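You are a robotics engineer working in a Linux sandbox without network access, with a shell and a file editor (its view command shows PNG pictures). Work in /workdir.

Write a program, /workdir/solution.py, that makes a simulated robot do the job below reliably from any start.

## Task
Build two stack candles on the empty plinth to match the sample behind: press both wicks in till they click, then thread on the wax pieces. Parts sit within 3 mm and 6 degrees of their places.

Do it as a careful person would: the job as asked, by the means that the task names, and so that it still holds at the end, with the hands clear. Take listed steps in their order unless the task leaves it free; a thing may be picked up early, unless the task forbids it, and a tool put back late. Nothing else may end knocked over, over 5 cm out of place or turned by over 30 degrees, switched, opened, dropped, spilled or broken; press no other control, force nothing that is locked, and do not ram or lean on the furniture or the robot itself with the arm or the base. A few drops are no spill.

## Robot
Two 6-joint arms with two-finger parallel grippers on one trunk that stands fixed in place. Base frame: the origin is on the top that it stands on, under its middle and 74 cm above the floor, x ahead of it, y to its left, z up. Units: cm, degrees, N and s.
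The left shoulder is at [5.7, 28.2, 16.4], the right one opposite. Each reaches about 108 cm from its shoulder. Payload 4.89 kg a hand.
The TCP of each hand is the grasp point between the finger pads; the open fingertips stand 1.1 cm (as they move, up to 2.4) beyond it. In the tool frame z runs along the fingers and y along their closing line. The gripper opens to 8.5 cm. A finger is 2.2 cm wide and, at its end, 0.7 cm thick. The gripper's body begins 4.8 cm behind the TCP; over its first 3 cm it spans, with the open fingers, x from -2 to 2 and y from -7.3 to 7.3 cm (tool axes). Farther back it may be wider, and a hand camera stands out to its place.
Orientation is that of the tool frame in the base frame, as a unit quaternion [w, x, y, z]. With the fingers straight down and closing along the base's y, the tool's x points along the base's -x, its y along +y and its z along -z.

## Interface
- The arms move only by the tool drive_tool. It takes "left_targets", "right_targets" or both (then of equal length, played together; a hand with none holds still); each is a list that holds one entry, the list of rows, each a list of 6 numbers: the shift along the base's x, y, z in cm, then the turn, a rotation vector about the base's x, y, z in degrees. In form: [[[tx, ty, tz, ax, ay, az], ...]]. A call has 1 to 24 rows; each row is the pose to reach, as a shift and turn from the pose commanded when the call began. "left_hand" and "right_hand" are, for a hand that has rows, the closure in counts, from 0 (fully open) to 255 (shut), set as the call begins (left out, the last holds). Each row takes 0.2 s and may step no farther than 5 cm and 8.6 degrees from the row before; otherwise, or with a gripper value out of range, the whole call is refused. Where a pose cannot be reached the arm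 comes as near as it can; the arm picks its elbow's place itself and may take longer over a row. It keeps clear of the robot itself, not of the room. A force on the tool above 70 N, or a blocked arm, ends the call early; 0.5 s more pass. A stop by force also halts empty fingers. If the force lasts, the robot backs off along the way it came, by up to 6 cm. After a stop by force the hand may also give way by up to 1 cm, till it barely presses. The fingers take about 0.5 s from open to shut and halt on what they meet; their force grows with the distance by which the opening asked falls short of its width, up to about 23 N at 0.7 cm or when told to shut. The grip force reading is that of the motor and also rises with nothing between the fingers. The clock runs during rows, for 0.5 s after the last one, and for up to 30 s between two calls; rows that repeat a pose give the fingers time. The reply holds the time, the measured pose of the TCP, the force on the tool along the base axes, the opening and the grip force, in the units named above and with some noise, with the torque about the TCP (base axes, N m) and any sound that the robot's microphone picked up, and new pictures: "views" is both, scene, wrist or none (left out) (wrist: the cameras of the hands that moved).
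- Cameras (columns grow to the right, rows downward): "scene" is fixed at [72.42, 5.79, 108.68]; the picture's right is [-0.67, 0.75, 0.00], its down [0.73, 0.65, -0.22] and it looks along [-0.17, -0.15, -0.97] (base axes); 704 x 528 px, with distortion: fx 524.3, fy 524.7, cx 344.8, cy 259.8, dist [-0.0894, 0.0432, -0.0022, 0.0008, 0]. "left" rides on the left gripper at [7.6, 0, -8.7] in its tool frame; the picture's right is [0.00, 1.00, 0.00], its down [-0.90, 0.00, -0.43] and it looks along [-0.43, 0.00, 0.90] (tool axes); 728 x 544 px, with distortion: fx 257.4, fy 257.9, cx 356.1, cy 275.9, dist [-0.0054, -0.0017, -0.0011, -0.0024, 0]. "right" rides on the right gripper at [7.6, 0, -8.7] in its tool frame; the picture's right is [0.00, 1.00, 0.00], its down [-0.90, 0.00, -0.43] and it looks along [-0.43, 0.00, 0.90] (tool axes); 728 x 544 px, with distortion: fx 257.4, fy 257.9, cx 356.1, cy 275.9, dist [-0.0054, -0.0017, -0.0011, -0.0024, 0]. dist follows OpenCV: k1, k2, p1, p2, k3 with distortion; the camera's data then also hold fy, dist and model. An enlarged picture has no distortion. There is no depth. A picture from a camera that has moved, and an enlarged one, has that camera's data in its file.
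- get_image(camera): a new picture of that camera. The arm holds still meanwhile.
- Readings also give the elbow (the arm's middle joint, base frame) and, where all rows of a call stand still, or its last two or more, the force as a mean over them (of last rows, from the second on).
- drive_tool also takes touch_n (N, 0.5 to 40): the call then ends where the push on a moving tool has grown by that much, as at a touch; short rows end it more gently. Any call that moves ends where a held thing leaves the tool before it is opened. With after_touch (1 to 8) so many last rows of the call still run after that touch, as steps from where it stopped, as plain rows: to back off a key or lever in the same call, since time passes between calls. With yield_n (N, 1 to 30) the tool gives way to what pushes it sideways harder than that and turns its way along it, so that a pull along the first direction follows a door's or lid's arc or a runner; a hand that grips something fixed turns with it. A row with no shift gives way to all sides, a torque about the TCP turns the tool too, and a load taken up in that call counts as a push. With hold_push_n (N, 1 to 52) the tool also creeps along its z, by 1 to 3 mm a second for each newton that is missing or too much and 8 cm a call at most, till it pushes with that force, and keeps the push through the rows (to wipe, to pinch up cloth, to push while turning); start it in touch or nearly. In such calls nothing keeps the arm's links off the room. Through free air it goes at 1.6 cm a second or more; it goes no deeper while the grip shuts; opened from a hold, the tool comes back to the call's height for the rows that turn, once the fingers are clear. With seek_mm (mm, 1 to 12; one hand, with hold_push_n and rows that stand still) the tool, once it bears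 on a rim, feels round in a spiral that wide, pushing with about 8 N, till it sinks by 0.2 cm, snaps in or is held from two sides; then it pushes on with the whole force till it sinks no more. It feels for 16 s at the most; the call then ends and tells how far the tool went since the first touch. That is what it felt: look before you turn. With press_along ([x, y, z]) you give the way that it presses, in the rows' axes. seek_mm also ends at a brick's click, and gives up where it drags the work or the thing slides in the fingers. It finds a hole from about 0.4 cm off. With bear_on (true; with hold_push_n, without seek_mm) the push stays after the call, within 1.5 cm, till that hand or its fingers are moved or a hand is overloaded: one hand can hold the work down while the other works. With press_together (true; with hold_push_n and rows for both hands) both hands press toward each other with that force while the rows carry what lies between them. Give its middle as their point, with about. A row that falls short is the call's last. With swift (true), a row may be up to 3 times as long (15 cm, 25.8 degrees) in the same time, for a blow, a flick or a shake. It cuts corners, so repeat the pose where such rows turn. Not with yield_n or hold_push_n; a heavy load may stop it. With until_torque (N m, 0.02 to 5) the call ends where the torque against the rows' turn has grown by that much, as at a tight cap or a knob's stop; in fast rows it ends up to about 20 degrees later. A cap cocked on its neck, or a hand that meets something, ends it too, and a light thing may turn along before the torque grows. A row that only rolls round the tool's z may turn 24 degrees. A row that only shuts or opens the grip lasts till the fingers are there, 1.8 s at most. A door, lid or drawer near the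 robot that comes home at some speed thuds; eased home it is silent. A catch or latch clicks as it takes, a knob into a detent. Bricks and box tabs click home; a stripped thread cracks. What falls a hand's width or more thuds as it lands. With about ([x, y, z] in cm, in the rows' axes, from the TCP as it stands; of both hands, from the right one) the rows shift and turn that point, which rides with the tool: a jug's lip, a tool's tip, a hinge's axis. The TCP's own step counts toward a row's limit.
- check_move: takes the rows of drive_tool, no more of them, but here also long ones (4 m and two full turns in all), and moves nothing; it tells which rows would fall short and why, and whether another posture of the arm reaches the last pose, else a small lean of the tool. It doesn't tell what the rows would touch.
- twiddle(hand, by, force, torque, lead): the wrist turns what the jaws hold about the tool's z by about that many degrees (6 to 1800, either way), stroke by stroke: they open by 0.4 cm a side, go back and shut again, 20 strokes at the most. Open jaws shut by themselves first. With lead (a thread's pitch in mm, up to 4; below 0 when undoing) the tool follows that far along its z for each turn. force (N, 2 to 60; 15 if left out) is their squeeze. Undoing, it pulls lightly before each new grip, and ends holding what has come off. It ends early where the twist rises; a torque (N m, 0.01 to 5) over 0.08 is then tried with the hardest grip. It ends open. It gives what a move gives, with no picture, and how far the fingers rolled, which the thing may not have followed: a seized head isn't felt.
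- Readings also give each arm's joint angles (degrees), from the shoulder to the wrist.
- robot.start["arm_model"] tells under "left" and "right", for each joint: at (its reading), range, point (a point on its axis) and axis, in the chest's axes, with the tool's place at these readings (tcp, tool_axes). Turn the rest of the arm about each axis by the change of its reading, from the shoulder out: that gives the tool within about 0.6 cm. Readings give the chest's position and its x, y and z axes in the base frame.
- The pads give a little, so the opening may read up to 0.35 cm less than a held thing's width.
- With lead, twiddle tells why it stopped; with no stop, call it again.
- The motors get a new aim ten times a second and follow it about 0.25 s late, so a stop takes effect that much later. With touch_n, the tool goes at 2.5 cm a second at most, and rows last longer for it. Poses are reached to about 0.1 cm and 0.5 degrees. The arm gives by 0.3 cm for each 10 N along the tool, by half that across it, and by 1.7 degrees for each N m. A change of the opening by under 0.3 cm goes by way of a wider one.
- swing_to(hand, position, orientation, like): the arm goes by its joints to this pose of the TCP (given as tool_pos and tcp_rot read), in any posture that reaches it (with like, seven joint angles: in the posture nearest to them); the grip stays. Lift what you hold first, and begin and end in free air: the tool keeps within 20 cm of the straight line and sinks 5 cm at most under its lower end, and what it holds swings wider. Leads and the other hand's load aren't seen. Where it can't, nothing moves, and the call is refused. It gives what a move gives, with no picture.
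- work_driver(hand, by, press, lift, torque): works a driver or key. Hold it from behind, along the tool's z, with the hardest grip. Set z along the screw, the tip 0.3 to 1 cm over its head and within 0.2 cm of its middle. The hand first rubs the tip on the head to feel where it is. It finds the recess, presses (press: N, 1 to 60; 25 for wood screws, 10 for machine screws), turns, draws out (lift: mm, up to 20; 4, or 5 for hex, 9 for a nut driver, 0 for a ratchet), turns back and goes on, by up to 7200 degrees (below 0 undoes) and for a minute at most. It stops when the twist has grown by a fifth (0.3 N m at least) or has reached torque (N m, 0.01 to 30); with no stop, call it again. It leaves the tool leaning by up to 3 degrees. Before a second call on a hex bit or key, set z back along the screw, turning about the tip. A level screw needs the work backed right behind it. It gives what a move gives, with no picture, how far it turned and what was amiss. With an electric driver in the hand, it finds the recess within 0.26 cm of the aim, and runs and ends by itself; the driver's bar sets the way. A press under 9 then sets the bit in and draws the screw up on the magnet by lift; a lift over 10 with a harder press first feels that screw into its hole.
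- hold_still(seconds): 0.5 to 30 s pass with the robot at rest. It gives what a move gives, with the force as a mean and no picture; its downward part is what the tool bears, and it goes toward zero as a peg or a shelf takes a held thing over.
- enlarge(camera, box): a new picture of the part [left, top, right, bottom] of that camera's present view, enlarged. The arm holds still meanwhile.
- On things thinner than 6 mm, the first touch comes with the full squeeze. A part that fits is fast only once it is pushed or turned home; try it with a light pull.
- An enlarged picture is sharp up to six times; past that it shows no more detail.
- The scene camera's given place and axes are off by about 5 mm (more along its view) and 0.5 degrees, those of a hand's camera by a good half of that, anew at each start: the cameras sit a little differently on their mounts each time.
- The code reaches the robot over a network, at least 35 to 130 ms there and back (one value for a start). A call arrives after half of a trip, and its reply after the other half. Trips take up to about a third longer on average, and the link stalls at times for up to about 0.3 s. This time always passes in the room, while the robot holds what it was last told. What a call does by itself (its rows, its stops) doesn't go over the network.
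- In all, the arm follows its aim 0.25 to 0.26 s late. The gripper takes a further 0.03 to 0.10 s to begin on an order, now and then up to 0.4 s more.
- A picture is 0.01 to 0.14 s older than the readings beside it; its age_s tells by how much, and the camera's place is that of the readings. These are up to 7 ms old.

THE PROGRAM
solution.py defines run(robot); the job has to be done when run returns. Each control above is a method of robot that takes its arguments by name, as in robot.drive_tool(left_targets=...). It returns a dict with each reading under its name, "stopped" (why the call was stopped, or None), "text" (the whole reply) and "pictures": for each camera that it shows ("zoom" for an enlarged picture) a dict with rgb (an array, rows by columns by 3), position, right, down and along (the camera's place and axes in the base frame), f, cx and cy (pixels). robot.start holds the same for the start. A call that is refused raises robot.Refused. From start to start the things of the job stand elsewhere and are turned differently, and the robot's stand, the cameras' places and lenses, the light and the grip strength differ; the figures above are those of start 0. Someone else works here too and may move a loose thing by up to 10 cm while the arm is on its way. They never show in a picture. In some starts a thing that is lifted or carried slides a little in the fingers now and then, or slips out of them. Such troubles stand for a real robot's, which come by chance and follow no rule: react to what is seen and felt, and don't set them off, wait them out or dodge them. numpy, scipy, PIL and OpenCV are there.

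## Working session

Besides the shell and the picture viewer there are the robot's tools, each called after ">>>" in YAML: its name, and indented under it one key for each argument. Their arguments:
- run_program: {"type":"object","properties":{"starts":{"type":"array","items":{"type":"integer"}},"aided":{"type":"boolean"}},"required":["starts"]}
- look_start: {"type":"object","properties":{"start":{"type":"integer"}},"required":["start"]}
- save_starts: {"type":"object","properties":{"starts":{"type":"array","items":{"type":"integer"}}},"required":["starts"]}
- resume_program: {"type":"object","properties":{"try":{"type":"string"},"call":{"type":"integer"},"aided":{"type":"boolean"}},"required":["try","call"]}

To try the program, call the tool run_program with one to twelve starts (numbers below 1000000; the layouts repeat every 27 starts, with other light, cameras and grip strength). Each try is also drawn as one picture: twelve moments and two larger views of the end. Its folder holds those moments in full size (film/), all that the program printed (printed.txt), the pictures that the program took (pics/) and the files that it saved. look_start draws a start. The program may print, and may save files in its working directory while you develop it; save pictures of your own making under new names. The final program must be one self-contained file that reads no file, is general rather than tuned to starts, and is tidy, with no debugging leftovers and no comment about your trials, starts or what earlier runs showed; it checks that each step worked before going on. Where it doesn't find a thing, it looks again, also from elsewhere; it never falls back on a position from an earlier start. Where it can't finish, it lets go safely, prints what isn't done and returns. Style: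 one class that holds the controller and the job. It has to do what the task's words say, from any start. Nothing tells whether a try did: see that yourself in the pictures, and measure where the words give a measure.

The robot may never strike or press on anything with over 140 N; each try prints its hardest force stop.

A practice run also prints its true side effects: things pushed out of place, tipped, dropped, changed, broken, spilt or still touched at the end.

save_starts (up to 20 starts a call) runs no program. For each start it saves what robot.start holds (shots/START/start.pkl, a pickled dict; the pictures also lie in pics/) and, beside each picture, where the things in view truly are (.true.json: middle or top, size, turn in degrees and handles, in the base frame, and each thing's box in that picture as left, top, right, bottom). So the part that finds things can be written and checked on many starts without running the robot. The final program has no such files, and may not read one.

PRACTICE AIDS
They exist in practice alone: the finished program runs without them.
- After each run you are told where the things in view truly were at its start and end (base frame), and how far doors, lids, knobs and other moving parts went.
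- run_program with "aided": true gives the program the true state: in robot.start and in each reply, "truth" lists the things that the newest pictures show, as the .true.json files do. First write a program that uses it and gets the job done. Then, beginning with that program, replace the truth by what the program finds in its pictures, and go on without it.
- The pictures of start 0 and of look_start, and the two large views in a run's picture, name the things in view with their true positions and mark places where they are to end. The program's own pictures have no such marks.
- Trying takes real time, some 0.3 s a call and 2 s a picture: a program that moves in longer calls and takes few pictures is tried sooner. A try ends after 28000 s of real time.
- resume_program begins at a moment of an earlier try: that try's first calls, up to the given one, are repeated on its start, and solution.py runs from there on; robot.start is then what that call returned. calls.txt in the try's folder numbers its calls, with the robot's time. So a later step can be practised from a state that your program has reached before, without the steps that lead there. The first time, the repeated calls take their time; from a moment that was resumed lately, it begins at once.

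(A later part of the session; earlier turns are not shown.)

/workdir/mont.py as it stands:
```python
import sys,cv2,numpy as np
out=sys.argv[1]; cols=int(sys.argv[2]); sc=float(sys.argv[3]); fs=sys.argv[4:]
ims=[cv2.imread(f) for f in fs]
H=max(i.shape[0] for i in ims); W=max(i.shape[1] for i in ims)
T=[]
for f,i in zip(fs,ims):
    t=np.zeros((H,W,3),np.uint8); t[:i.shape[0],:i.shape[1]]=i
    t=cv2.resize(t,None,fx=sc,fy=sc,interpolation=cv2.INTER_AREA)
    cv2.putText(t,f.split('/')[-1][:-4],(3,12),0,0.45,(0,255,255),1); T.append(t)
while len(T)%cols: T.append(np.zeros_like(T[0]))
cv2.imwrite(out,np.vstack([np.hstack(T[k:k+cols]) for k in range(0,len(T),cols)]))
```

>>> run_program:
  starts: [27,28,29,30,31,32,33,34,35]
  aided: true

```text
start 27: the program ran to its end; ended at 6 s after 3 calls; force stops 0; side effects: none; picture: runs/012_start27/film.png
truly, at the start (base frame, cm): candle plinth middle [32.5, -5.8, 1.0], turned 83.0 degrees; green wax disc middle [37.6, -23.0, 0.8], turned -1.0 degrees; pink wax ball middle [47.0, -5.6, 1.7], turned -9.0 degrees; yellow wax spindle middle [54.5, -19.5, 1.2], turned 60.0 degrees; purple wax drum middle [28.1, -43.8, 1.4], turned -6.0 degrees; orange wax cone middle [51.1, 19.4, 1.4], turned 15.0 degrees; cream wax dome middle [63.4, -19.3, 1.0], turned 113.0 degrees; orange wax drum middle [53.8, -10.3, 1.4], turned -155.0 degrees; pink wax spindle middle [49.3, -44.4, 1.2], turned -61.0 degrees; blue wax disc middle [45.9, 32.5, 0.8], turned -121.0 degrees; green wax cone middle [60.2, -35.5, 1.4], turned -108.0 degrees; yellow wax ball middle [44.9, -18.6, 1.7], turned -138.0 degrees; purple wax dome middle [32.4, 19.6, 1.0], turned 118.0 degrees; brass footed wick middle [36.1, -29.1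, 9.1], turned 89.0 degrees; brass footed wick middle [23.8, 10.9, 9.1], turned 50.0 degrees
truly, at the end (base frame, cm): candle plinth middle [32.5, -5.8, 1.0], turned 83.0 degrees; green wax disc middle [37.6, -23.0, 0.8], turned -1.0 degrees; pink wax ball middle [47.0, -5.6, 1.7], turned -9.0 degrees; yellow wax spindle middle [54.5, -19.5, 1.2], turned 60.0 degrees; purple wax drum middle [28.1, -43.8, 1.4], turned -6.0 degrees; orange wax cone middle [51.1, 19.4, 1.4], turned 15.0 degrees; cream wax dome middle [63.4, -19.3, 1.0], turned 113.0 degrees; orange wax drum middle [53.8, -10.3, 1.4], turned -155.0 degrees; pink wax spindle middle [49.3, -44.4, 1.2], turned -61.0 degrees; blue wax disc middle [45.9, 32.5, 0.8], turned -121.0 degrees; green wax cone middle [60.2, -35.5, 1.4], turned -108.0 degrees; yellow wax ball middle [44.9, -18.6, 1.7], turned -138.0 degrees; purple wax dome middle [32.4, 19.6, 1.0], turned 118.0 degrees; brass footed wick middle [36.1, -29.1, 9.1], turned 89.0 degrees; brass footed wick middle [23.8, 10.9, 9.1], turned 50.0 degrees

start 28: the program ran to its end; ended at 6 s after 3 calls; force stops 0; side effects: none; picture: runs/012_start28/film.png
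truly, at the start (base frame, cm): candle plinth middle [34.0, -12.8, 1.0], turned 85.0 degrees; green wax disc middle [53.6, -9.0, 0.8], turned -78.0 degrees; pink wax ball middle [33.0, 35.5, 1.7], turned 96.0 degrees; yellow wax spindle middle [54.1, 13.1, 1.2], turned 159.0 degrees; purple wax drum middle [30.0, -40.8, 1.4], turned -151.0 degrees; orange wax cone middle [51.4, 30.1, 1.4], turned -58.0 degrees; cream wax dome middle [46.8, 6.0, 1.0], turned 149.0 degrees; orange wax drum middle [59.4, 33.0, 1.4], turned 160.0 degrees; pink wax spindle middle [42.5, -40.4, 1.2], turned 158.0 degrees; blue wax disc middle [60.5, 21.0, 0.8], turned 6.0 degrees; green wax cone middle [54.5, -24.5, 1.4], turned 92.0 degrees; yellow wax ball middle [49.7, -33.4, 1.7], turned -169.0 degrees; purple wax dome middle [42.9, 17.5, 1.0], turned 13.0 degrees; brass footed wick middle [46.5, -24.5, 9.1], turned 85.0 degrees; brass footed wick middle [37.2, 10.0, 9.1], turned -140.0 degrees
truly, at the end (base frame, cm): candle plinth middle [34.0, -12.8, 1.0], turned 85.0 degrees; green wax disc middle [53.6, -9.0, 0.8], turned -78.0 degrees; pink wax ball middle [33.0, 35.5, 1.7], turned 96.0 degrees; yellow wax spindle middle [54.1, 13.1, 1.2], turned 159.0 degrees; purple wax drum middle [30.0, -40.8, 1.4], turned -151.0 degrees; orange wax cone middle [51.4, 30.1, 1.4], turned -58.0 degrees; cream wax dome middle [46.8, 6.0, 1.0], turned 149.0 degrees; orange wax drum middle [59.4, 33.0, 1.4], turned 160.0 degrees; pink wax spindle middle [42.5, -40.4, 1.2], turned 158.0 degrees; blue wax disc middle [60.5, 21.0, 0.8], turned 6.0 degrees; green wax cone middle [54.5, -24.5, 1.4], turned 92.0 degrees; yellow wax ball middle [49.7, -33.4, 1.7], turned -169.0 degrees; purple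 wax dome middle [42.9, 17.5, 1.0], turned 13.0 degrees; brass footed wick middle [46.5, -24.5, 9.1], turned 85.0 degrees; brass footed wick middle [37.2, 10.0, 9.1], turned -140.0 degrees

start 29: the program ran to its end; ended at 6 s after 3 calls; force stops 0; side effects: none; picture: runs/012_start29/film.png
truly, at the start (base frame, cm): candle plinth middle [30.0, -13.1, 1.0], turned 90.0 degrees; green wax disc middle [52.2, -32.8, 0.8], turned 26.0 degrees; pink wax ball middle [31.5, 27.5, 1.7], turned -8.0 degrees; yellow wax spindle middle [54.6, -1.4, 1.2], turned 127.0 degrees; purple wax drum middle [43.2, -37.9, 1.4], turned -132.0 degrees; orange wax cone middle [45.3, 21.5, 1.4], turned 125.0 degrees; cream wax dome middle [54.9, 6.7, 1.0], turned -30.0 degrees; orange wax drum middle [41.8, -10.0, 1.4], turned -175.0 degrees; pink wax spindle middle [51.0, -19.5, 1.2], turned 83.0 degrees; blue wax disc middle [44.7, 7.8, 0.8], turned 135.0 degrees; green wax cone middle [43.2, -21.0, 1.4], turned 110.0 degrees; yellow wax ball middle [51.3, -10.7, 1.7], turned 15.0 degrees; purple wax dome middle [54.7, 21.1, 1.0], turned 95.0 degrees; brass footed wick middle [36.2, -28.8, 9.1], turned 67.0 degrees; brass footed wick middle [35.4, 6.5, 9.1], turned -73.0 degrees
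truly, at the end (base frame, cm): candle plinth middle [30.0, -13.1, 1.0], turned 90.0 degrees; green wax disc middle [52.2, -32.8, 0.8], turned 26.0 degrees; pink wax ball middle [31.5, 27.5, 1.7], turned -8.0 degrees; yellow wax spindle middle [54.6, -1.4, 1.2], turned 127.0 degrees; purple wax drum middle [43.2, -37.9, 1.4], turned -132.0 degrees; orange wax cone middle [45.3, 21.5, 1.4], turned 125.0 degrees; cream wax dome middle [54.9, 6.7, 1.0], turned -30.0 degrees; orange wax drum middle [41.8, -10.0, 1.4], turned -175.0 degrees; pink wax spindle middle [51.0, -19.5, 1.2], turned 83.0 degrees; blue wax disc middle [44.7, 7.8, 0.8], turned 135.0 degrees; green wax cone middle [43.2, -21.0, 1.4], turned 110.0 degrees; yellow wax ball middle [51.3, -10.7, 1.7], turned 15.0 degrees; purple wax dome middle [54.7, 21.1, 1.0], turned 95.0 degrees; brass footed wick middle [36.2, -28.8, 9.1], turned 67.0 degrees; brass footed wick middle [35.4, 6.5, 9.1], turned -73.0 degrees

start 30: the program ran to its end; ended at 6 s after 3 calls; force stops 0; side effects: none; picture: runs/012_start30/film.png
truly, at the start (base frame, cm): candle plinth middle [31.6, -14.1, 1.0], turned 108.0 degrees; green wax disc middle [44.3, -65.5, 0.8], turned 166.0 degrees; pink wax ball middle [28.2, 5.2, 1.7], turned -140.0 degrees; yellow wax spindle middle [41.8, 4.8, 1.2], turned -64.0 degrees; purple wax drum middle [46.6, -22.9, 1.4], turned -13.0 degrees; orange wax cone middle [46.9, -16.7, 1.4], turned 94.0 degrees; cream wax dome middle [52.7, -13.5, 1.0], turned 163.0 degrees; orange wax drum middle [39.3, -14.8, 1.4], turned -30.0 degrees; pink wax spindle middle [40.5, -42.9, 1.2], turned 100.0 degrees; blue wax disc middle [52.4, 21.7, 0.8], turned 66.0 degrees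; green wax cone middle [18.3, -7.1, 1.4], turned -103.0 degrees; yellow wax ball middle [40.5, -22.9, 1.7], turned 9.0 degrees; purple wax dome middle [46.4, 14.0, 1.0], turned 80.0 degrees; brass footed wick middle [22.0, -34.0, 9.1], turned 70.0 degrees; brass footed wick middle [43.3, -4.6, 9.1], turned 67.0 degrees; finished sample middle [15.8, -15.0, 12.2], turned 140.0 degrees
truly, at the end (base frame, cm): candle plinth middle [31.6, -14.1, 1.0], turned 108.0 degrees; green wax disc middle [44.3, -65.5, 0.8], turned 166.0 degrees; pink wax ball middle [28.2, 5.2, 1.7], turned -140.0 degrees; yellow wax spindle middle [41.8, 4.8, 1.2], turned -64.0 degrees; purple wax drum middle [46.6, -22.9, 1.4], turned -13.0 degrees; orange wax cone middle [46.9, -16.7, 1.4], turned 94.0 degrees; cream wax dome middle [52.7, -13.5, 1.0], turned 163.0 degrees; orange wax drum middle [39.3, -14.8, 1.4], turned -30.0 degrees; pink wax spindle middle [40.5, -42.9, 1.2], turned 100.0 degrees; blue wax disc middle [52.4, 21.7, 0.8], turned 66.0 degrees; green wax cone middle [18.3, -7.1, 1.4], turned -103.0 degrees; yellow wax ball middle [40.5, -22.9, 1.7], turned 9.0 degrees; purple wax dome middle [46.4, 14.0, 1.0], turned 80.0 degrees; brass footed wick middle [22.0, -34.0, 9.1], turned 70.0 degrees; brass footed wick middle [43.3, -4.6, 9.1], turned 67.0 degrees

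start 31: the program ran to its end; ended at 6 s after 3 calls; force stops 0; side effects: none; picture: runs/012_start31/film.png
truly, at the start (base frame, cm): candle plinth middle [30.7, -1.9, 1.0], turned 79.0 degrees; green wax disc middle [35.0, -18.8, 0.8], turned -28.0 degrees; pink wax ball middle [46.3, 23.0, 1.7], turned 100.0 degrees; yellow wax spindle middle [27.2, 34.3, 1.2], turned -114.0 degrees; purple wax drum middle [57.1, -34.8, 1.4], turned -140.0 degrees; orange wax cone middle [51.2, 5.5, 1.4], turned 129.0 degrees; cream wax dome middle [58.3, -26.0, 1.0], turned 154.0 degrees; orange wax drum middle [56.3, -1.8, 1.4], turned 17.0 degrees; pink wax spindle middle [44.3, -7.6, 1.2], turned 71.0 degrees; blue wax disc middle [56.1, 15.0, 0.8], turned 43.0 degrees; green wax cone middle [52.2, -44.5, 1.4], turned 154.0 degrees; yellow wax ball middle [42.6, -29.8, 1.7], turned -6.0 degrees; purple wax dome middle [34.2, 29.2, 1.0], turned -22.0 degrees; brass footed wick middle [22.3, -21.4, 9.1], turned 126.0 degrees; brass footed wick middle [26.7, 13.6, 9.1], turned 84.0 degrees
truly, at the end (base frame, cm): candle plinth middle [30.7, -1.9, 1.0], turned 79.0 degrees; green wax disc middle [35.0, -18.8, 0.8], turned -28.0 degrees; pink wax ball middle [46.3, 23.0, 1.7], turned 100.0 degrees; yellow wax spindle middle [27.2, 34.3, 1.2], turned -114.0 degrees; purple wax drum middle [57.1, -34.8, 1.4], turned -140.0 degrees; orange wax cone middle [51.2, 5.5, 1.4], turned 129.0 degrees; cream wax dome middle [58.3, -26.0, 1.0], turned 154.0 degrees; orange wax drum middle [56.3, -1.8, 1.4], turned 17.0 degrees; pink wax spindle middle [44.3, -7.6, 1.2], turned 71.0 degrees; blue wax disc middle [56.1, 15.0, 0.8], turned 43.0 degrees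; green wax cone middle [52.2, -44.5, 1.4], turned 154.0 degrees; yellow wax ball middle [42.6, -29.8, 1.7], turned -6.0 degrees; purple wax dome middle [34.2, 29.2, 1.0], turned -22.0 degrees; brass footed wick middle [22.3, -21.4, 9.1], turned 126.0 degrees; brass footed wick middle [26.7, 13.6, 9.1], turned 84.0 degrees

start 32: the program ran to its end; ended at 6 s after 3 calls; force stops 0; side effects: none; picture: runs/012_start32/film.png
truly, at the start (base frame, cm): candle plinth middle [21.3, -13.2, 1.0], turned -6.0 degrees; green wax disc middle [49.4, -20.7, 0.8], turned 176.0 degrees; pink wax ball middle [41.7, 10.1, 1.7], turned 56.0 degrees; yellow wax spindle middle [50.9, 9.1, 1.2], turned -133.0 degrees; purple wax drum middle [46.4, -36.1, 1.4], turned -153.0 degrees; orange wax cone middle [23.4, 25.6, 1.4], turned -21.0 degrees; cream wax dome middle [39.2, -40.9, 1.0], turned 155.0 degrees; orange wax drum middle [14.7, 3.4, 1.4], turned -162.0 degrees; pink wax spindle middle [50.1, -43.6, 1.2], turned 111.0 degrees; blue wax disc middle [51.7, 25.2, 0.8], turned -74.0 degrees; green wax cone middle [51.7, -6.0, 1.4], turned -115.0 degrees; yellow wax ball middle [35.7, -49.4, 1.7], turned -28.0 degrees; purple wax dome middle [38.9, 27.7, 1.0], turned -145.0 degrees; brass footed wick middle [42.1, -21.7, 9.1], turned 103.0 degrees; brass footed wick middle [41.2, -6.0, 9.1], turned 36.0 degrees
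truly, at the end (base frame, cm): candle plinth middle [21.3, -13.2, 1.0], turned -6.0 degrees; green wax disc middle [49.4, -20.7, 0.8], turned 176.0 degrees; pink wax ball middle [41.7, 10.1, 1.7], turned 56.0 degrees; yellow wax spindle middle [50.9, 9.1, 1.2], turned -133.0 degrees; purple wax drum middle [46.4, -36.1, 1.4], turned -153.0 degrees; orange wax cone middle [23.4, 25.6, 1.4], turned -21.0 degrees; cream wax dome middle [39.2, -40.9, 1.0], turned 155.0 degrees; orange wax drum middle [14.7, 3.4, 1.4], turned -162.0 degrees; pink wax spindle middle [50.1, -43.6, 1.2], turned 111.0 degrees; blue wax disc middle [51.7, 25.2, 0.8], turned -74.0 degrees; green wax cone middle [51.7, -6.0, 1.4], turned -115.0 degrees; yellow wax ball middle [35.7, -49.4, 1.7], turned -28.0 degrees; purple wax dome middle [38.9, 27.7, 1.0], turned -145.0 degrees; brass footed wick middle [42.1, -21.7, 9.1], turned 103.0 degrees; brass footed wick middle [41.2, -6.0, 9.1], turned 36.0 degrees

start 33: the program ran to its end; ended at 6 s after 3 calls; force stops 0; side effects: none; picture: runs/012_start33/film.png
truly, at the start (base frame, cm): candle plinth middle [31.1, 0.9, 1.0], turned 88.0 degrees; green wax disc middle [36.8, -27.0, 0.8], turned 173.0 degrees; pink wax ball middle [40.8, 23.0, 1.7], turned -132.0 degrees; yellow wax spindle middle [38.7, -16.3, 1.2], turned -88.0 degrees; purple wax drum middle [45.5, -32.4, 1.4], turned 76.0 degrees; orange wax cone middle [31.8, 23.6, 1.4], turned -135.0 degrees; cream wax dome middle [58.5, -17.9, 1.0], turned -130.0 degrees; orange wax drum middle [55.8, 37.6, 1.4], turned 23.0 degrees; pink wax spindle middle [50.1, -16.0, 1.2], turned 4.0 degrees; blue wax disc middle [48.3, 2.9, 0.8], turned 14.0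 degrees; green wax cone middle [48.6, -7.8, 1.4], turned -143.0 degrees; yellow wax ball middle [45.3, -44.6, 1.7], turned 144.0 degrees; purple wax dome middle [53.4, 25.0, 1.0], turned 174.0 degrees; brass footed wick middle [28.6, -16.9, 9.1], turned 173.0 degrees; brass footed wick middle [36.7, 16.2, 9.1], turned -97.0 degrees
truly, at the end (base frame, cm): candle plinth middle [31.1, 0.9, 1.0], turned 88.0 degrees; green wax disc middle [36.8, -27.0, 0.8], turned 173.0 degrees; pink wax ball middle [40.8, 23.0, 1.7], turned -132.0 degrees; yellow wax spindle middle [38.7, -16.3, 1.2], turned -88.0 degrees; purple wax drum middle [45.5, -32.4, 1.4], turned 76.0 degrees; orange wax cone middle [31.8, 23.6, 1.4], turned -135.0 degrees; cream wax dome middle [58.5, -17.9, 1.0], turned -130.0 degrees; orange wax drum middle [55.8, 37.6, 1.4], turned 23.0 degrees; pink wax spindle middle [50.1, -16.0, 1.2], turned 4.0 degrees; blue wax disc middle [48.3, 2.9, 0.8], turned 14.0 degrees; green wax cone middle [48.6, -7.8, 1.4], turned -143.0 degrees; yellow wax ball middle [45.3, -44.6, 1.7], turned 144.0 degrees; purple wax dome middle [53.4, 25.0, 1.0], turned 174.0 degrees; brass footed wick middle [28.6, -16.9, 9.1], turned 173.0 degrees; brass footed wick middle [36.7, 16.2, 9.1], turned -97.0 degrees

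start 34: the program ran to its end; ended at 6 s after 3 calls; force stops 0; side effects: none; picture: runs/012_start34/film.png
truly, at the start (base frame, cm): candle plinth middle [38.7, 12.2, 1.0], turned 9.0 degrees; green wax disc middle [37.1, -22.4, 0.8], turned 105.0 degrees; pink wax ball middle [39.2, 24.8, 1.7], turned 178.0 degrees; yellow wax spindle middle [49.2, 44.3, 1.2], turned 54.0 degrees; purple wax drum middle [51.8, -30.0, 1.4], turned -149.0 degrees; orange wax cone middle [55.3, 22.6, 1.4], turned -151.0 degrees; cream wax dome middle [40.7, -13.1, 1.0], turned 107.0 degrees; orange wax drum middle [25.7, 49.5, 1.4], turned 51.0 degrees; pink wax spindle middle [55.7, -17.6, 1.2], turned -110.0 degrees; blue wax disc middle [56.3, 32.7, 0.8], turned 123.0 degrees; green wax cone middle [38.2, -2.0, 1.4], turned 101.0 degrees; yellow wax ball middle [52.8, 6.2, 1.7], turned -4.0 degrees; purple wax dome middle [45.0, 4.6, 1.0], turned 45.0 degrees; brass footed wick middle [28.3, -18.1, 7.5], turned -28.0 degrees; brass footed wick middle [29.5, 31.3, 9.1], turned -17.0 degrees; finished sample middle [24.9, 3.1, 12.2], turned 106.0 degrees
truly, at the end (base frame, cm): candle plinth middle [38.7, 12.2, 1.0], turned 9.0 degrees; green wax disc middle [37.1, -22.4, 0.8], turned 105.0 degrees; pink wax ball middle [39.2, 24.8, 1.7], turned 178.0 degrees; yellow wax spindle middle [49.2, 44.3, 1.2], turned 54.0 degrees; purple wax drum middle [51.8, -30.0, 1.4], turned -149.0 degrees; orange wax cone middle [55.3, 22.6, 1.4], turned -151.0 degrees; cream wax dome middle [40.7, -13.1, 1.0], turned 107.0 degrees; orange wax drum middle [25.7, 49.5, 1.4], turned 51.0 degrees; pink wax spindle middle [55.7, -17.6, 1.2], turned -110.0 degrees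; blue wax disc middle [56.3, 32.7, 0.8], turned 123.0 degrees; green wax cone middle [38.2, -2.0, 1.4], turned 101.0 degrees; yellow wax ball middle [52.8, 6.2, 1.7], turned -4.0 degrees; purple wax dome middle [45.0, 4.6, 1.0], turned 45.0 degrees; brass footed wick middle [28.3, -18.1, 7.5], turned -28.0 degrees; brass footed wick middle [29.5, 31.3, 9.1], turned -17.0 degrees; finished sample middle [24.9, 3.1, 12.2], turned 106.0 degrees

start 35: the program ran to its end; ended at 6 s after 3 calls; force stops 0; side effects: none; picture: runs/012_start35/film.png
truly, at the start (base frame, cm): candle plinth middle [32.0, 1.0, 1.0], turned 90.0 degrees; green wax disc middle [35.8, -31.3, 0.8], turned 118.0 degrees; pink wax ball middle [53.5, 40.7, 1.7], turned -93.0 degrees; yellow wax spindle middle [23.9, 22.7, 1.2], turned -42.0 degrees; purple wax drum middle [50.2, -6.9, 1.4], turned -93.0 degrees; orange wax cone middle [48.8, 22.1, 1.4], turned -40.0 degrees; cream wax dome middle [55.1, -40.8, 1.0], turned -154.0 degrees; orange wax drum middle [23.8, 4.0, 1.4], turned 86.0 degrees; pink wax spindle middle [50.7, -23.8, 1.2], turned 3.0 degrees; blue wax disc middle [54.5, 30.3, 0.8], turned 158.0 degrees; green wax cone middle [50.8, 1.1, 1.4], turned -175.0 degrees; yellow wax ball middle [43.5, -13.9, 1.7], turned -44.0 degrees; purple wax dome middle [43.4, -6.5, 1.0], turned 156.0 degrees; brass footed wick middle [35.2, -17.4, 9.1], turned 126.0 degrees; brass footed wick middle [47.5, 8.2, 9.1], turned -171.0 degrees
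truly, at the end (base frame, cm): candle plinth middle [32.0, 1.0, 1.0], turned 90.0 degrees; green wax disc middle [35.8, -31.3, 0.8], turned 118.0 degrees; pink wax ball middle [53.5, 40.7, 1.7], turned -93.0 degrees; yellow wax spindle middle [23.9, 22.7, 1.2], turned -42.0 degrees; purple wax drum middle [50.2, -6.9, 1.4], turned -93.0 degrees; orange wax cone middle [48.8, 22.1, 1.4], turned -40.0 degrees; cream wax dome middle [55.1, -40.8, 1.0], turned -154.0 degrees; orange wax drum middle [23.8, 4.0, 1.4], turned 86.0 degrees; pink wax spindle middle [50.7, -23.8, 1.2], turned 3.0 degrees; blue wax disc middle [54.5, 30.3, 0.8], turned 158.0 degrees; green wax cone middle [50.8, 1.1, 1.4], turned -175.0 degrees; yellow wax ball middle [43.5, -13.9, 1.7], turned -44.0 degrees; purple wax dome middle [43.4, -6.5, 1.0], turned 156.0 degrees; brass footed wick middle [35.2, -17.4, 9.1], turned 126.0 degrees; brass footed wick middle [47.5, 8.2, 9.1], turned -171.0 degrees
```

```bash
cd /workdir && ls runs/012_start34/pics; python3 mont.py pics/a.png 2 1.1 runs/012_start34/pics/00[23]_{left,right}.png; python3 mont.py pics/b.png 2 1.1 runs/012_start30/pics/00[23]_{left,right}.png; python3 -c "
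import json,glob
for s in range(27):
    T={}
    for f in glob.glob(f'shots/{s}/pics/*.true.json'):
        for t in json.load(open(f))['things']: T[t['name']+str(t['centre'])]=t
    for t in T.values():
        if t['tilt'] or 'sample' in t['name'] or (abs(t['foot_top_z'][0])>0.05): print(s,t['name'],t['centre'],t['tilt'],t['yaw'],t['foot_top_z'])
"
```

```text
000_left.json
000_left.png
000_right.json
000_right.png
000_scene.json
000_scene.png
002_left.json
002_left.png
002_right.json
002_right.png
003_left.json
003_left.png
003_right.json
003_right.png
7 brass footed wick [28.3, -18.1, 7.5] 40 -28.0 [-0.9, 15.8]
7 finished sample [24.9, 3.1, 12.2] 0 106.0 [0.0, 24.3]
11 finished sample [33.2, -9.0, 12.2] 0 64.0 [0.0, 24.3]
14 finished sample [31.7, 15.4, 12.2] 0 95.0 [0.0, 24.3]
15 finished sample [19.2, 3.4, 12.2] 0 91.0 [0.0, 24.3]
19 finished sample [27.4, 2.4, 12.2] 0 98.0 [0.0, 24.3]
20 finished sample [16.5, 7.6, 12.2] 0 74.0 [0.0, 24.3]
25 finished sample [15.7, 20.5, 12.2] 0 70.0 [0.0, 24.3]
```

View /workdir/pics/a.png

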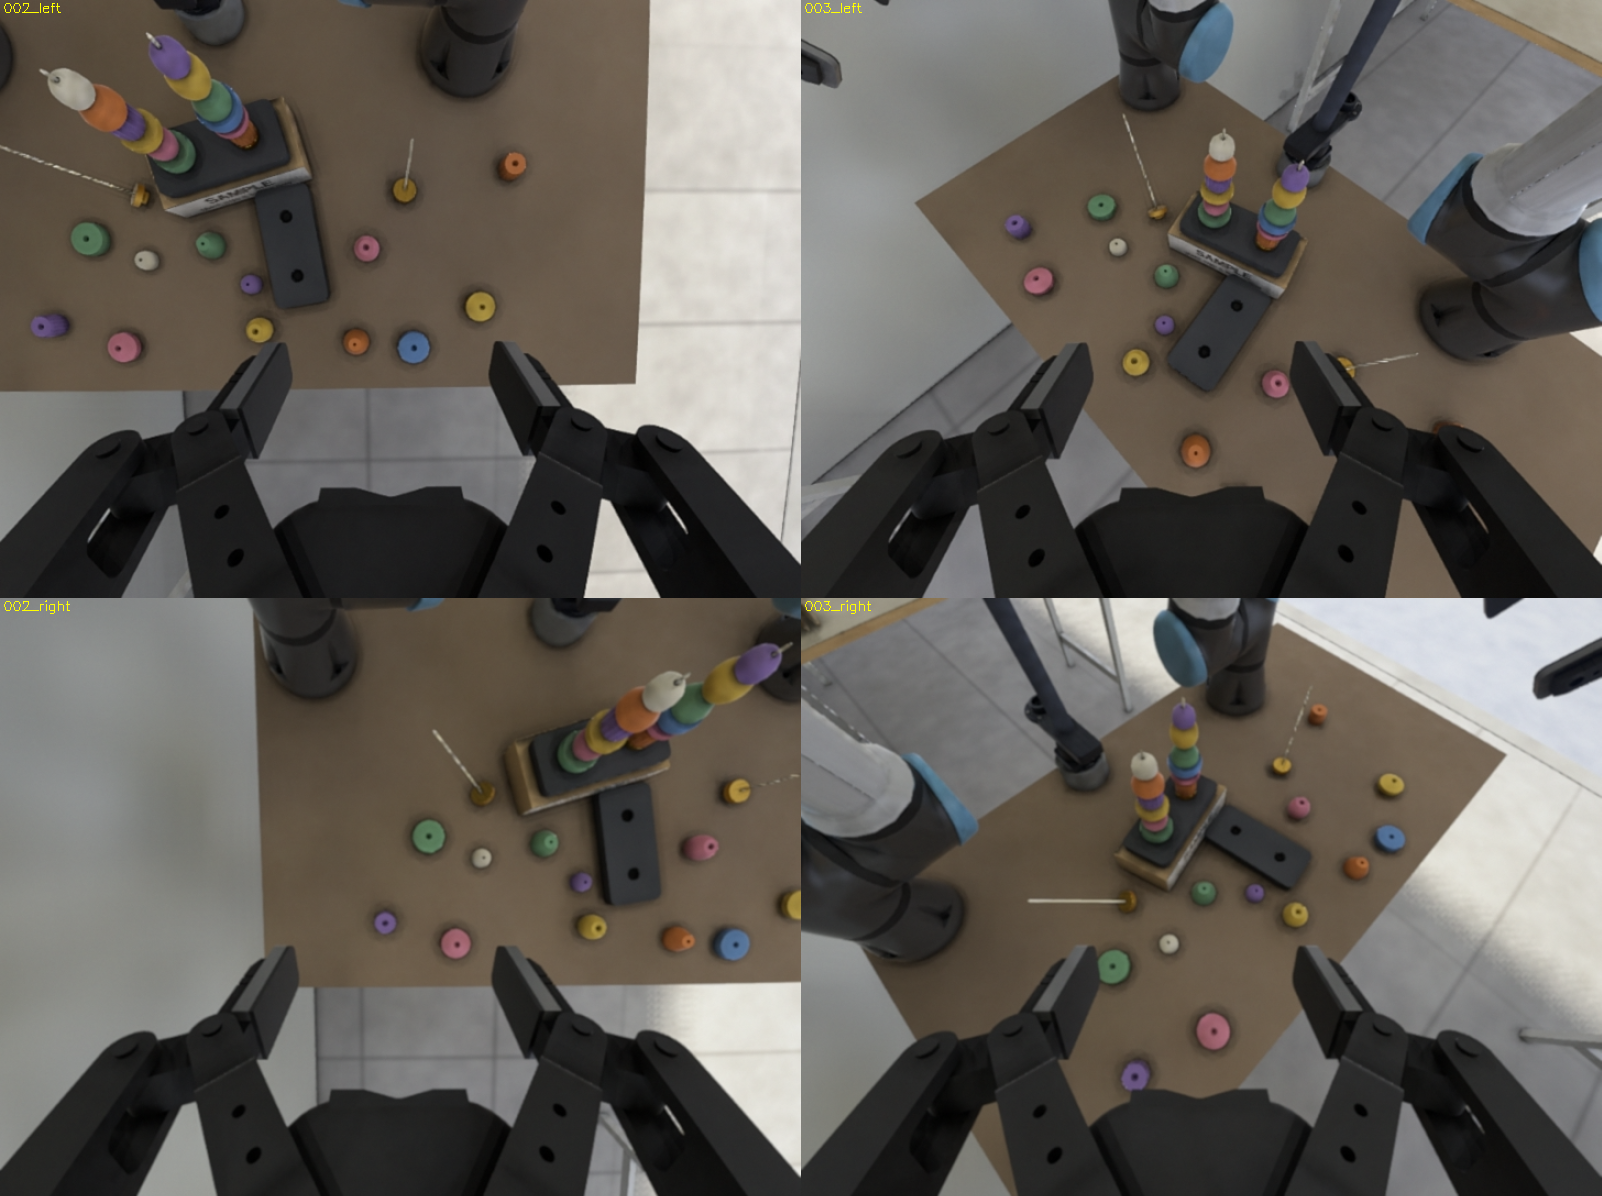

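>>> run_program:
  starts: [36,37,38,39,40,41,42,43,44]
  aided: true

```text
start 36: the program ran to its end; ended at 6 s after 3 calls; force stops 0; side effects: none; picture: runs/013_start36/film.png
truly, at the start (base frame, cm): candle plinth middle [30.2, -11.5, 1.0], turned 78.0 degrees; green wax disc middle [30.4, -40.8, 0.8], turned -164.0 degrees; pink wax ball middle [49.8, 5.5, 1.7], turned 116.0 degrees; yellow wax spindle middle [43.3, -6.6, 1.2], turned 159.0 degrees; purple wax drum middle [57.5, -16.0, 1.4], turned 118.0 degrees; orange wax cone middle [38.9, 25.8, 1.4], turned 162.0 degrees; cream wax dome middle [41.4, -21.1, 1.0], turned -69.0 degrees; orange wax drum middle [55.0, -6.0, 1.4], turned -12.0 degrees; pink wax spindle middle [38.8, -46.3, 1.2], turned -46.0 degrees; blue wax disc middle [28.0, 3.8, 0.8], turned -89.0 degrees; green wax cone middle [46.8, -44.4, 1.4], turned 74.0 degrees; yellow wax ball middle [52.0, -26.8, 1.7], turned -33.0 degrees; purple wax dome middle [38.6, 7.9, 1.0], turned -12.0 degrees; brass footed wick middle [29.7, -31.6, 9.1], turned 93.0 degrees; brass footed wick middle [33.2, 16.1, 9.1], turned 71.0 degrees
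truly, at the end (base frame, cm): candle plinth middle [30.2, -11.5, 1.0], turned 78.0 degrees; green wax disc middle [30.4, -40.8, 0.8], turned -164.0 degrees; pink wax ball middle [49.8, 5.5, 1.7], turned 116.0 degrees; yellow wax spindle middle [43.3, -6.6, 1.2], turned 159.0 degrees; purple wax drum middle [57.5, -16.0, 1.4], turned 118.0 degrees; orange wax cone middle [38.9, 25.8, 1.4], turned 162.0 degrees; cream wax dome middle [41.4, -21.1, 1.0], turned -69.0 degrees; orange wax drum middle [55.0, -6.0, 1.4], turned -12.0 degrees; pink wax spindle middle [38.8, -46.3, 1.2], turned -46.0 degrees; blue wax disc middle [28.0, 3.8, 0.8], turned -89.0 degrees; green wax cone middle [46.8, -44.4, 1.4], turned 74.0 degrees; yellow wax ball middle [52.0, -26.8, 1.7], turned -33.0 degrees; purple wax dome middle [38.6, 7.9, 1.0], turned -12.0 degrees; brass footed wick middle [29.7, -31.6, 9.1], turned 93.0 degrees; brass footed wick middle [33.2, 16.1, 9.1], turned 71.0 degrees

start 37: the program ran to its end; ended at 6 s after 3 calls; force stops 0; side effects: none; picture: runs/013_start37/film.png
truly, at the start (base frame, cm): candle plinth middle [26.7, -10.6, 1.0], turned 94.0 degrees; green wax disc middle [51.4, -41.6, 0.8], turned -102.0 degrees; pink wax ball middle [18.1, 17.0, 1.7], turned 166.0 degrees; yellow wax spindle middle [43.3, 6.0, 1.2], turned 32.0 degrees; purple wax drum middle [32.1, -29.7, 1.4], turned -85.0 degrees; orange wax cone middle [40.3, -14.5, 1.4], turned -13.0 degrees; cream wax dome middle [51.1, -7.1, 1.0], turned -51.0 degrees; orange wax drum middle [40.4, -27.3, 1.4], turned 43.0 degrees; pink wax spindle middle [32.3, -37.3, 1.2], turned -44.0 degrees; blue wax disc middle [41.3, 33.5, 0.8], turned -31.0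 degrees; green wax cone middle [52.4, 1.0, 1.4], turned 71.0 degrees; yellow wax ball middle [34.5, -6.4, 1.7], turned 169.0 degrees; purple wax dome middle [45.1, 15.1, 1.0], turned 128.0 degrees; brass footed wick middle [21.6, -36.0, 9.1], turned 113.0 degrees; brass footed wick middle [31.6, 6.5, 9.1], turned 92.0 degrees
truly, at the end (base frame, cm): candle plinth middle [26.7, -10.6, 1.0], turned 94.0 degrees; green wax disc middle [51.4, -41.6, 0.8], turned -102.0 degrees; pink wax ball middle [18.1, 17.0, 1.7], turned 166.0 degrees; yellow wax spindle middle [43.3, 6.0, 1.2], turned 32.0 degrees; purple wax drum middle [32.1, -29.7, 1.4], turned -85.0 degrees; orange wax cone middle [40.3, -14.5, 1.4], turned -13.0 degrees; cream wax dome middle [51.1, -7.1, 1.0], turned -51.0 degrees; orange wax drum middle [40.4, -27.3, 1.4], turned 43.0 degrees; pink wax spindle middle [32.3, -37.3, 1.2], turned -44.0 degrees; blue wax disc middle [41.3, 33.5, 0.8], turned -31.0 degrees; green wax cone middle [52.4, 1.0, 1.4], turned 71.0 degrees; yellow wax ball middle [34.5, -6.4, 1.7], turned 169.0 degrees; purple wax dome middle [45.1, 15.1, 1.0], turned 128.0 degrees; brass footed wick middle [21.6, -36.0, 9.1], turned 113.0 degrees; brass footed wick middle [31.6, 6.5, 9.1], turned 92.0 degrees

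start 38: the program ran to its end; ended at 6 s after 3 calls; force stops 0; side effects: none; picture: runs/013_start38/film.png
truly, at the start (base frame, cm): candle plinth middle [44.4, -8.9, 1.0], turned 64.0 degrees; green wax disc middle [47.1, -21.4, 0.8], turned 33.0 degrees; pink wax ball middle [52.5, 25.4, 1.7], turned -94.0 degrees; yellow wax spindle middle [61.2, 6.4, 1.2], turned -139.0 degrees; purple wax drum middle [34.6, -32.3, 1.4], turned -65.0 degrees; orange wax cone middle [54.6, 10.0, 1.4], turned -26.0 degrees; cream wax dome middle [55.3, -0.2, 1.0], turned -91.0 degrees; orange wax drum middle [54.4, -9.6, 1.4], turned -17.0 degrees; pink wax spindle middle [56.2, -48.1, 1.2], turned 99.0 degrees; blue wax disc middle [19.9, 15.4, 0.8], turned -113.0 degrees; green wax cone middle [30.9, -46.1, 1.4], turned -18.0 degrees; yellow wax ball middle [56.1, -22.0, 1.7], turned -169.0 degrees; purple wax dome middle [37.0, 28.9, 1.0], turned 163.0 degrees; brass footed wick middle [46.7, -28.2, 9.1], turned 86.0 degrees; brass footed wick middle [29.0, 6.7, 9.1], turned 153.0 degrees; finished sample middle [33.2, -9.0, 12.2], turned 64.0 degrees
truly, at the end (base frame, cm): candle plinth middle [44.4, -8.9, 1.0], turned 64.0 degrees; green wax disc middle [47.1, -21.4, 0.8], turned 33.0 degrees; pink wax ball middle [52.5, 25.4, 1.7], turned -94.0 degrees; yellow wax spindle middle [61.2, 6.4, 1.2], turned -139.0 degrees; purple wax drum middle [34.6, -32.3, 1.4], turned -65.0 degrees; orange wax cone middle [54.6, 10.0, 1.4], turned -26.0 degrees; cream wax dome middle [55.3, -0.2, 1.0], turned -91.0 degrees; orange wax drum middle [54.4, -9.6, 1.4], turned -17.0 degrees; pink wax spindle middle [56.2, -48.1, 1.2], turned 99.0 degrees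; blue wax disc middle [19.9, 15.4, 0.8], turned -113.0 degrees; green wax cone middle [30.9, -46.1, 1.4], turned -18.0 degrees; yellow wax ball middle [56.1, -22.0, 1.7], turned -169.0 degrees; purple wax dome middle [37.0, 28.9, 1.0], turned 163.0 degrees; brass footed wick middle [46.7, -28.2, 9.1], turned 86.0 degrees; brass footed wick middle [29.0, 6.7, 9.1], turned 153.0 degrees; finished sample middle [33.2, -9.0, 12.2], turned 64.0 degrees

start 39: the program ran to its end; ended at 6 s after 3 calls; force stops 0; side effects: none; picture: runs/013_start39/film.png
truly, at the start (base frame, cm): candle plinth middle [30.6, 10.8, 1.0], turned 92.0 degrees; green wax disc middle [39.2, -8.3, 0.8], turned -50.0 degrees; pink wax ball middle [51.1, 4.3, 1.7], turned -98.0 degrees; yellow wax spindle middle [54.0, 47.5, 1.2], turned -159.0 degrees; purple wax drum middle [53.9, -15.8, 1.4], turned 124.0 degrees; orange wax cone middle [44.2, 4.2, 1.4], turned 46.0 degrees; cream wax dome middle [61.0, -28.5, 1.0], turned -10.0 degrees; orange wax drum middle [42.5, 19.5, 1.4], turned 155.0 degrees; pink wax spindle middle [44.9, -18.6, 1.2], turned -118.0 degrees; blue wax disc middle [36.6, 37.5, 0.8], turned 122.0 degrees; green wax cone middle [49.6, 24.4, 1.4], turned 105.0 degrees; yellow wax ball middle [33.9, -21.6, 1.7], turned 156.0 degrees; purple wax dome middle [50.7, -7.5, 1.0], turned -127.0 degrees; brass footed wick middle [29.3, -7.2, 9.1], turned 90.0 degrees; brass footed wick middle [42.7, 26.2, 9.1], turned -149.0 degrees
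truly, at the end (base frame, cm): candle plinth middle [30.6, 10.8, 1.0], turned 92.0 degrees; green wax disc middle [39.2, -8.3, 0.8], turned -50.0 degrees; pink wax ball middle [51.1, 4.3, 1.7], turned -98.0 degrees; yellow wax spindle middle [54.0, 47.5, 1.2], turned -159.0 degrees; purple wax drum middle [53.9, -15.8, 1.4], turned 124.0 degrees; orange wax cone middle [44.2, 4.2, 1.4], turned 46.0 degrees; cream wax dome middle [61.0, -28.5, 1.0], turned -10.0 degrees; orange wax drum middle [42.5, 19.5, 1.4], turned 155.0 degrees; pink wax spindle middle [44.9, -18.6, 1.2], turned -118.0 degrees; blue wax disc middle [36.6, 37.5, 0.8], turned 122.0 degrees; green wax cone middle [49.6, 24.4, 1.4], turned 105.0 degrees; yellow wax ball middle [33.9, -21.6, 1.7], turned 156.0 degrees; purple wax dome middle [50.7, -7.5, 1.0], turned -127.0 degrees; brass footed wick middle [29.3, -7.2, 9.1], turned 90.0 degrees; brass footed wick middle [42.7, 26.2, 9.1], turned -149.0 degrees

start 40: the program ran to its end; ended at 6 s after 3 calls; force stops 0; side effects: none; picture: runs/013_start40/film.png
truly, at the start (base frame, cm): candle plinth middle [31.0, 5.5, 1.0], turned 81.0 degrees; green wax disc middle [34.9, -28.9, 0.8], turned -167.0 degrees; pink wax ball middle [58.2, 39.3, 1.7], turned 2.0 degrees; yellow wax spindle middle [51.9, 20.9, 1.2], turned -172.0 degrees; purple wax drum middle [44.1, -14.1, 1.4], turned -129.0 degrees; orange wax cone middle [56.0, -1.1, 1.4], turned -111.0 degrees; cream wax dome middle [53.8, -32.4, 1.0], turned 51.0 degrees; orange wax drum middle [41.5, 35.0, 1.4], turned -7.0 degrees; pink wax spindle middle [45.3, -28.5, 1.2], turned -158.0 degrees; blue wax disc middle [24.9, 31.1, 0.8], turned 62.0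 degrees; green wax cone middle [53.8, -19.4, 1.4], turned 48.0 degrees; yellow wax ball middle [46.9, 13.1, 1.7], turned 81.0 degrees; purple wax dome middle [45.5, -3.4, 1.0], turned -105.0 degrees; brass footed wick middle [37.4, -16.2, 9.1], turned 91.0 degrees; brass footed wick middle [23.6, 22.0, 9.1], turned 69.0 degrees
truly, at the end (base frame, cm): candle plinth middle [31.0, 5.5, 1.0], turned 81.0 degrees; green wax disc middle [34.9, -28.9, 0.8], turned -167.0 degrees; pink wax ball middle [58.2, 39.3, 1.7], turned 2.0 degrees; yellow wax spindle middle [51.9, 20.9, 1.2], turned -172.0 degrees; purple wax drum middle [44.1, -14.1, 1.4], turned -129.0 degrees; orange wax cone middle [56.0, -1.1, 1.4], turned -111.0 degrees; cream wax dome middle [53.8, -32.4, 1.0], turned 51.0 degrees; orange wax drum middle [41.5, 35.0, 1.4], turned -7.0 degrees; pink wax spindle middle [45.3, -28.5, 1.2], turned -158.0 degrees; blue wax disc middle [24.9, 31.1, 0.8], turned 62.0 degrees; green wax cone middle [53.8, -19.4, 1.4], turned 48.0 degrees; yellow wax ball middle [46.9, 13.1, 1.7], turned 81.0 degrees; purple wax dome middle [45.5, -3.4, 1.0], turned -105.0 degrees; brass footed wick middle [37.4, -16.2, 9.1], turned 91.0 degrees; brass footed wick middle [23.6, 22.0, 9.1], turned 69.0 degrees

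start 41: the program ran to its end; ended at 7 s after 3 calls; force stops 0; side effects: none; picture: runs/013_start41/film.png
truly, at the start (base frame, cm): candle plinth middle [43.3, 8.1, 1.0], turned 101.0 degrees; green wax disc middle [58.5, -1.3, 0.8], turned 133.0 degrees; pink wax ball middle [57.5, 41.8, 1.7], turned -60.0 degrees; yellow wax spindle middle [53.8, 27.1, 1.2], turned 84.0 degrees; purple wax drum middle [48.5, -25.5, 1.4], turned -91.0 degrees; orange wax cone middle [16.5, 38.3, 1.4], turned -14.0 degrees; cream wax dome middle [51.5, 18.1, 1.0], turned -82.0 degrees; orange wax drum middle [54.9, 35.3, 1.4], turned 178.0 degrees; pink wax spindle middle [55.3, 12.5, 1.2], turned -27.0 degrees; blue wax disc middle [31.8, 32.2, 0.8], turned 141.0 degrees; green wax cone middle [43.6, -5.7, 1.4], turned 130.0 degrees; yellow wax ball middle [51.5, 3.3, 1.7], turned -17.0 degrees; purple wax dome middle [57.2, 19.4, 1.0], turned 58.0 degrees; brass footed wick middle [36.3, -11.1, 9.1], turned 99.0 degrees; brass footed wick middle [38.6, 32.1, 9.1], turned -84.0 degrees
truly, at the end (base frame, cm): candle plinth middle [43.3, 8.1, 1.0], turned 101.0 degrees; green wax disc middle [58.5, -1.3, 0.8], turned 133.0 degrees; pink wax ball middle [57.5, 41.8, 1.7], turned -60.0 degrees; yellow wax spindle middle [53.8, 27.1, 1.2], turned 84.0 degrees; purple wax drum middle [48.5, -25.5, 1.4], turned -91.0 degrees; orange wax cone middle [16.5, 38.3, 1.4], turned -14.0 degrees; cream wax dome middle [51.5, 18.1, 1.0], turned -82.0 degrees; orange wax drum middle [54.9, 35.3, 1.4], turned 178.0 degrees; pink wax spindle middle [55.3, 12.5, 1.2], turned -27.0 degrees; blue wax disc middle [31.8, 32.2, 0.8], turned 141.0 degrees; green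 wax cone middle [43.6, -5.7, 1.4], turned 130.0 degrees; yellow wax ball middle [51.5, 3.3, 1.7], turned -17.0 degrees; purple wax dome middle [57.2, 19.4, 1.0], turned 58.0 degrees; brass footed wick middle [36.3, -11.1, 9.1], turned 99.0 degrees; brass footed wick middle [38.6, 32.1, 9.1], turned -84.0 degrees; finished sample middle [31.7, 15.4, 12.2], turned 95.0 degrees

start 42: the program ran to its end; ended at 6 s after 3 calls; force stops 0; side effects: none; picture: runs/013_start42/film.png
truly, at the start (base frame, cm): candle plinth middle [26.7, -17.9, 1.0], turned 74.0 degrees; green wax disc middle [45.6, -42.0, 0.8], turned -132.0 degrees; pink wax ball middle [26.8, 0.6, 1.7], turned -25.0 degrees; yellow wax spindle middle [50.5, 0.7, 1.2], turned 126.0 degrees; purple wax drum middle [55.3, -53.7, 1.4], turned -25.0 degrees; orange wax cone middle [38.3, -8.0, 1.4], turned -128.0 degrees; cream wax dome middle [44.8, -23.5, 1.0], turned 93.0 degrees; orange wax drum middle [36.0, -24.4, 1.4], turned 64.0 degrees; pink wax spindle middle [45.4, -32.8, 1.2], turned -3.0 degrees; blue wax disc middle [43.1, 16.7, 0.8], turned -14.0 degrees; green wax cone middle [48.0, -11.3, 1.4], turned -32.0 degrees; yellow wax ball middle [40.7, -53.5, 1.7], turned 52.0 degrees; purple wax dome middle [35.8, 15.5, 1.0], turned 150.0 degrees; brass footed wick middle [36.9, 5.6, 9.1], turned 78.0 degrees; finished sample middle [19.2, 3.4, 12.2], turned 91.0 degrees
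truly, at the end (base frame, cm): candle plinth middle [26.7, -17.9, 1.0], turned 74.0 degrees; green wax disc middle [45.6, -42.0, 0.8], turned -132.0 degrees; pink wax ball middle [26.8, 0.6, 1.7], turned -25.0 degrees; yellow wax spindle middle [50.5, 0.7, 1.2], turned 126.0 degrees; purple wax drum middle [55.3, -53.7, 1.4], turned -25.0 degrees; orange wax cone middle [38.3, -8.0, 1.4], turned -128.0 degrees; cream wax dome middle [44.8, -23.5, 1.0], turned 93.0 degrees; orange wax drum middle [36.0, -24.4, 1.4], turned 64.0 degrees; pink wax spindle middle [45.4, -32.8, 1.2], turned -3.0 degrees; blue wax disc middle [43.1, 16.7, 0.8], turned -14.0 degrees; green wax cone middle [48.0, -11.3, 1.4], turned -32.0 degrees; yellow wax ball middle [40.7, -53.5, 1.7], turned 52.0 degrees; purple wax dome middle [35.8, 15.5, 1.0], turned 150.0 degrees; brass footed wick middle [20.8, -33.9, 9.1], turned 108.0 degrees; brass footed wick middle [36.9, 5.6, 9.1], turned 78.0 degrees

start 43: the program ran to its end; ended at 7 s after 3 calls; force stops 0; side effects: none; picture: runs/013_start43/film.png
truly, at the start (base frame, cm): candle plinth middle [11.3, -1.5, 1.0], turned 89.0 degrees; green wax disc middle [38.4, -2.2, 0.8], turned 127.0 degrees; pink wax ball middle [36.1, 40.9, 1.7], turned 21.0 degrees; yellow wax spindle middle [40.1, 14.4, 1.2], turned -24.0 degrees; purple wax drum middle [30.1, -3.3, 1.4], turned 17.0 degrees; orange wax cone middle [34.9, 7.0, 1.4], turned -101.0 degrees; cream wax dome middle [19.2, -26.9, 1.0], turned -17.0 degrees; orange wax drum middle [24.9, 9.4, 1.4], turned -126.0 degrees; pink wax spindle middle [22.1, -18.1, 1.2], turned 125.0 degrees; blue wax disc middle [16.5, 34.0, 0.8], turned -148.0 degrees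; green wax cone middle [32.6, -22.0, 1.4], turned -170.0 degrees; yellow wax ball middle [5.8, -28.6, 1.7], turned 164.0 degrees; purple wax dome middle [24.2, 29.4, 1.0], turned 37.0 degrees; brass footed wick middle [9.2, -18.4, 9.1], turned 62.0 degrees; brass footed wick middle [12.7, 18.2, 9.1], turned 129.0 degrees
truly, at the end (base frame, cm): candle plinth middle [11.3, -1.5, 1.0], turned 89.0 degrees; green wax disc middle [38.4, -2.2, 0.8], turned 127.0 degrees; pink wax ball middle [36.1, 40.9, 1.7], turned 21.0 degrees; yellow wax spindle middle [40.1, 14.4, 1.2], turned -24.0 degrees; purple wax drum middle [30.1, -3.3, 1.4], turned 17.0 degrees; orange wax cone middle [34.9, 7.0, 1.4], turned -101.0 degrees; cream wax dome middle [19.2, -26.9, 1.0], turned -17.0 degrees; orange wax drum middle [24.9, 9.4, 1.4], turned -126.0 degrees; pink wax spindle middle [22.1, -18.1, 1.2], turned 125.0 degrees; blue wax disc middle [16.5, 34.0, 0.8], turned -148.0 degrees; green wax cone middle [32.6, -22.0, 1.4], turned -170.0 degrees; yellow wax ball middle [5.8, -28.6, 1.7], turned 164.0 degrees; purple wax dome middle [24.2, 29.4, 1.0], turned 37.0 degrees; brass footed wick middle [9.2, -18.4, 9.1], turned 62.0 degrees; brass footed wick middle [12.7, 18.2, 9.1], turned 129.0 degrees

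start 44: the program ran to its end; ended at 5 s after 3 calls; force stops 0; side effects: none; picture: runs/013_start44/film.png
truly, at the start (base frame, cm): candle plinth middle [30.6, -4.5, 1.0], turned 97.0 degrees; green wax disc middle [55.6, -21.3, 0.8], turned -131.0 degrees; pink wax ball middle [45.8, 23.1, 1.7], turned 127.0 degrees; yellow wax spindle middle [53.9, 14.6, 1.2], turned 150.0 degrees; purple wax drum middle [42.5, -13.5, 1.4], turned 112.0 degrees; orange wax cone middle [42.9, -5.2, 1.4], turned -154.0 degrees; cream wax dome middle [31.4, -40.5, 1.0], turned 58.0 degrees; orange wax drum middle [51.1, -8.3, 1.4], turned -5.0 degrees; pink wax spindle middle [55.2, -35.0, 1.2], turned 150.0 degrees; blue wax disc middle [43.6, 37.2, 0.8], turned -59.0 degrees; green wax cone middle [46.2, 3.1, 1.4], turned -88.0 degrees; yellow wax ball middle [30.9, -32.4, 1.7], turned 163.0 degrees; purple wax dome middle [37.8, 11.0, 1.0], turned -27.0 degrees; brass footed wick middle [23.7, -20.7, 9.1], turned 98.0 degrees; brass footed wick middle [27.1, 15.2, 9.1], turned 59.0 degrees
truly, at the end (base frame, cm): candle plinth middle [30.6, -4.5, 1.0], turned 97.0 degrees; green wax disc middle [55.6, -21.3, 0.8], turned -131.0 degrees; pink wax ball middle [45.8, 23.1, 1.7], turned 127.0 degrees; yellow wax spindle middle [53.9, 14.6, 1.2], turned 150.0 degrees; purple wax drum middle [42.5, -13.5, 1.4], turned 112.0 degrees; orange wax cone middle [42.9, -5.2, 1.4], turned -154.0 degrees; cream wax dome middle [31.4, -40.5, 1.0], turned 58.0 degrees; orange wax drum middle [51.1, -8.3, 1.4], turned -5.0 degrees; pink wax spindle middle [55.2, -35.0, 1.2], turned 150.0 degrees; blue wax disc middle [43.6, 37.2, 0.8], turned -59.0 degrees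; green wax cone middle [46.2, 3.1, 1.4], turned -88.0 degrees; yellow wax ball middle [30.9, -32.4, 1.7], turned 163.0 degrees; purple wax dome middle [37.8, 11.0, 1.0], turned -27.0 degrees; brass footed wick middle [23.7, -20.7, 9.1], turned 98.0 degrees; brass footed wick middle [27.1, 15.2, 9.1], turned 59.0 degrees
```

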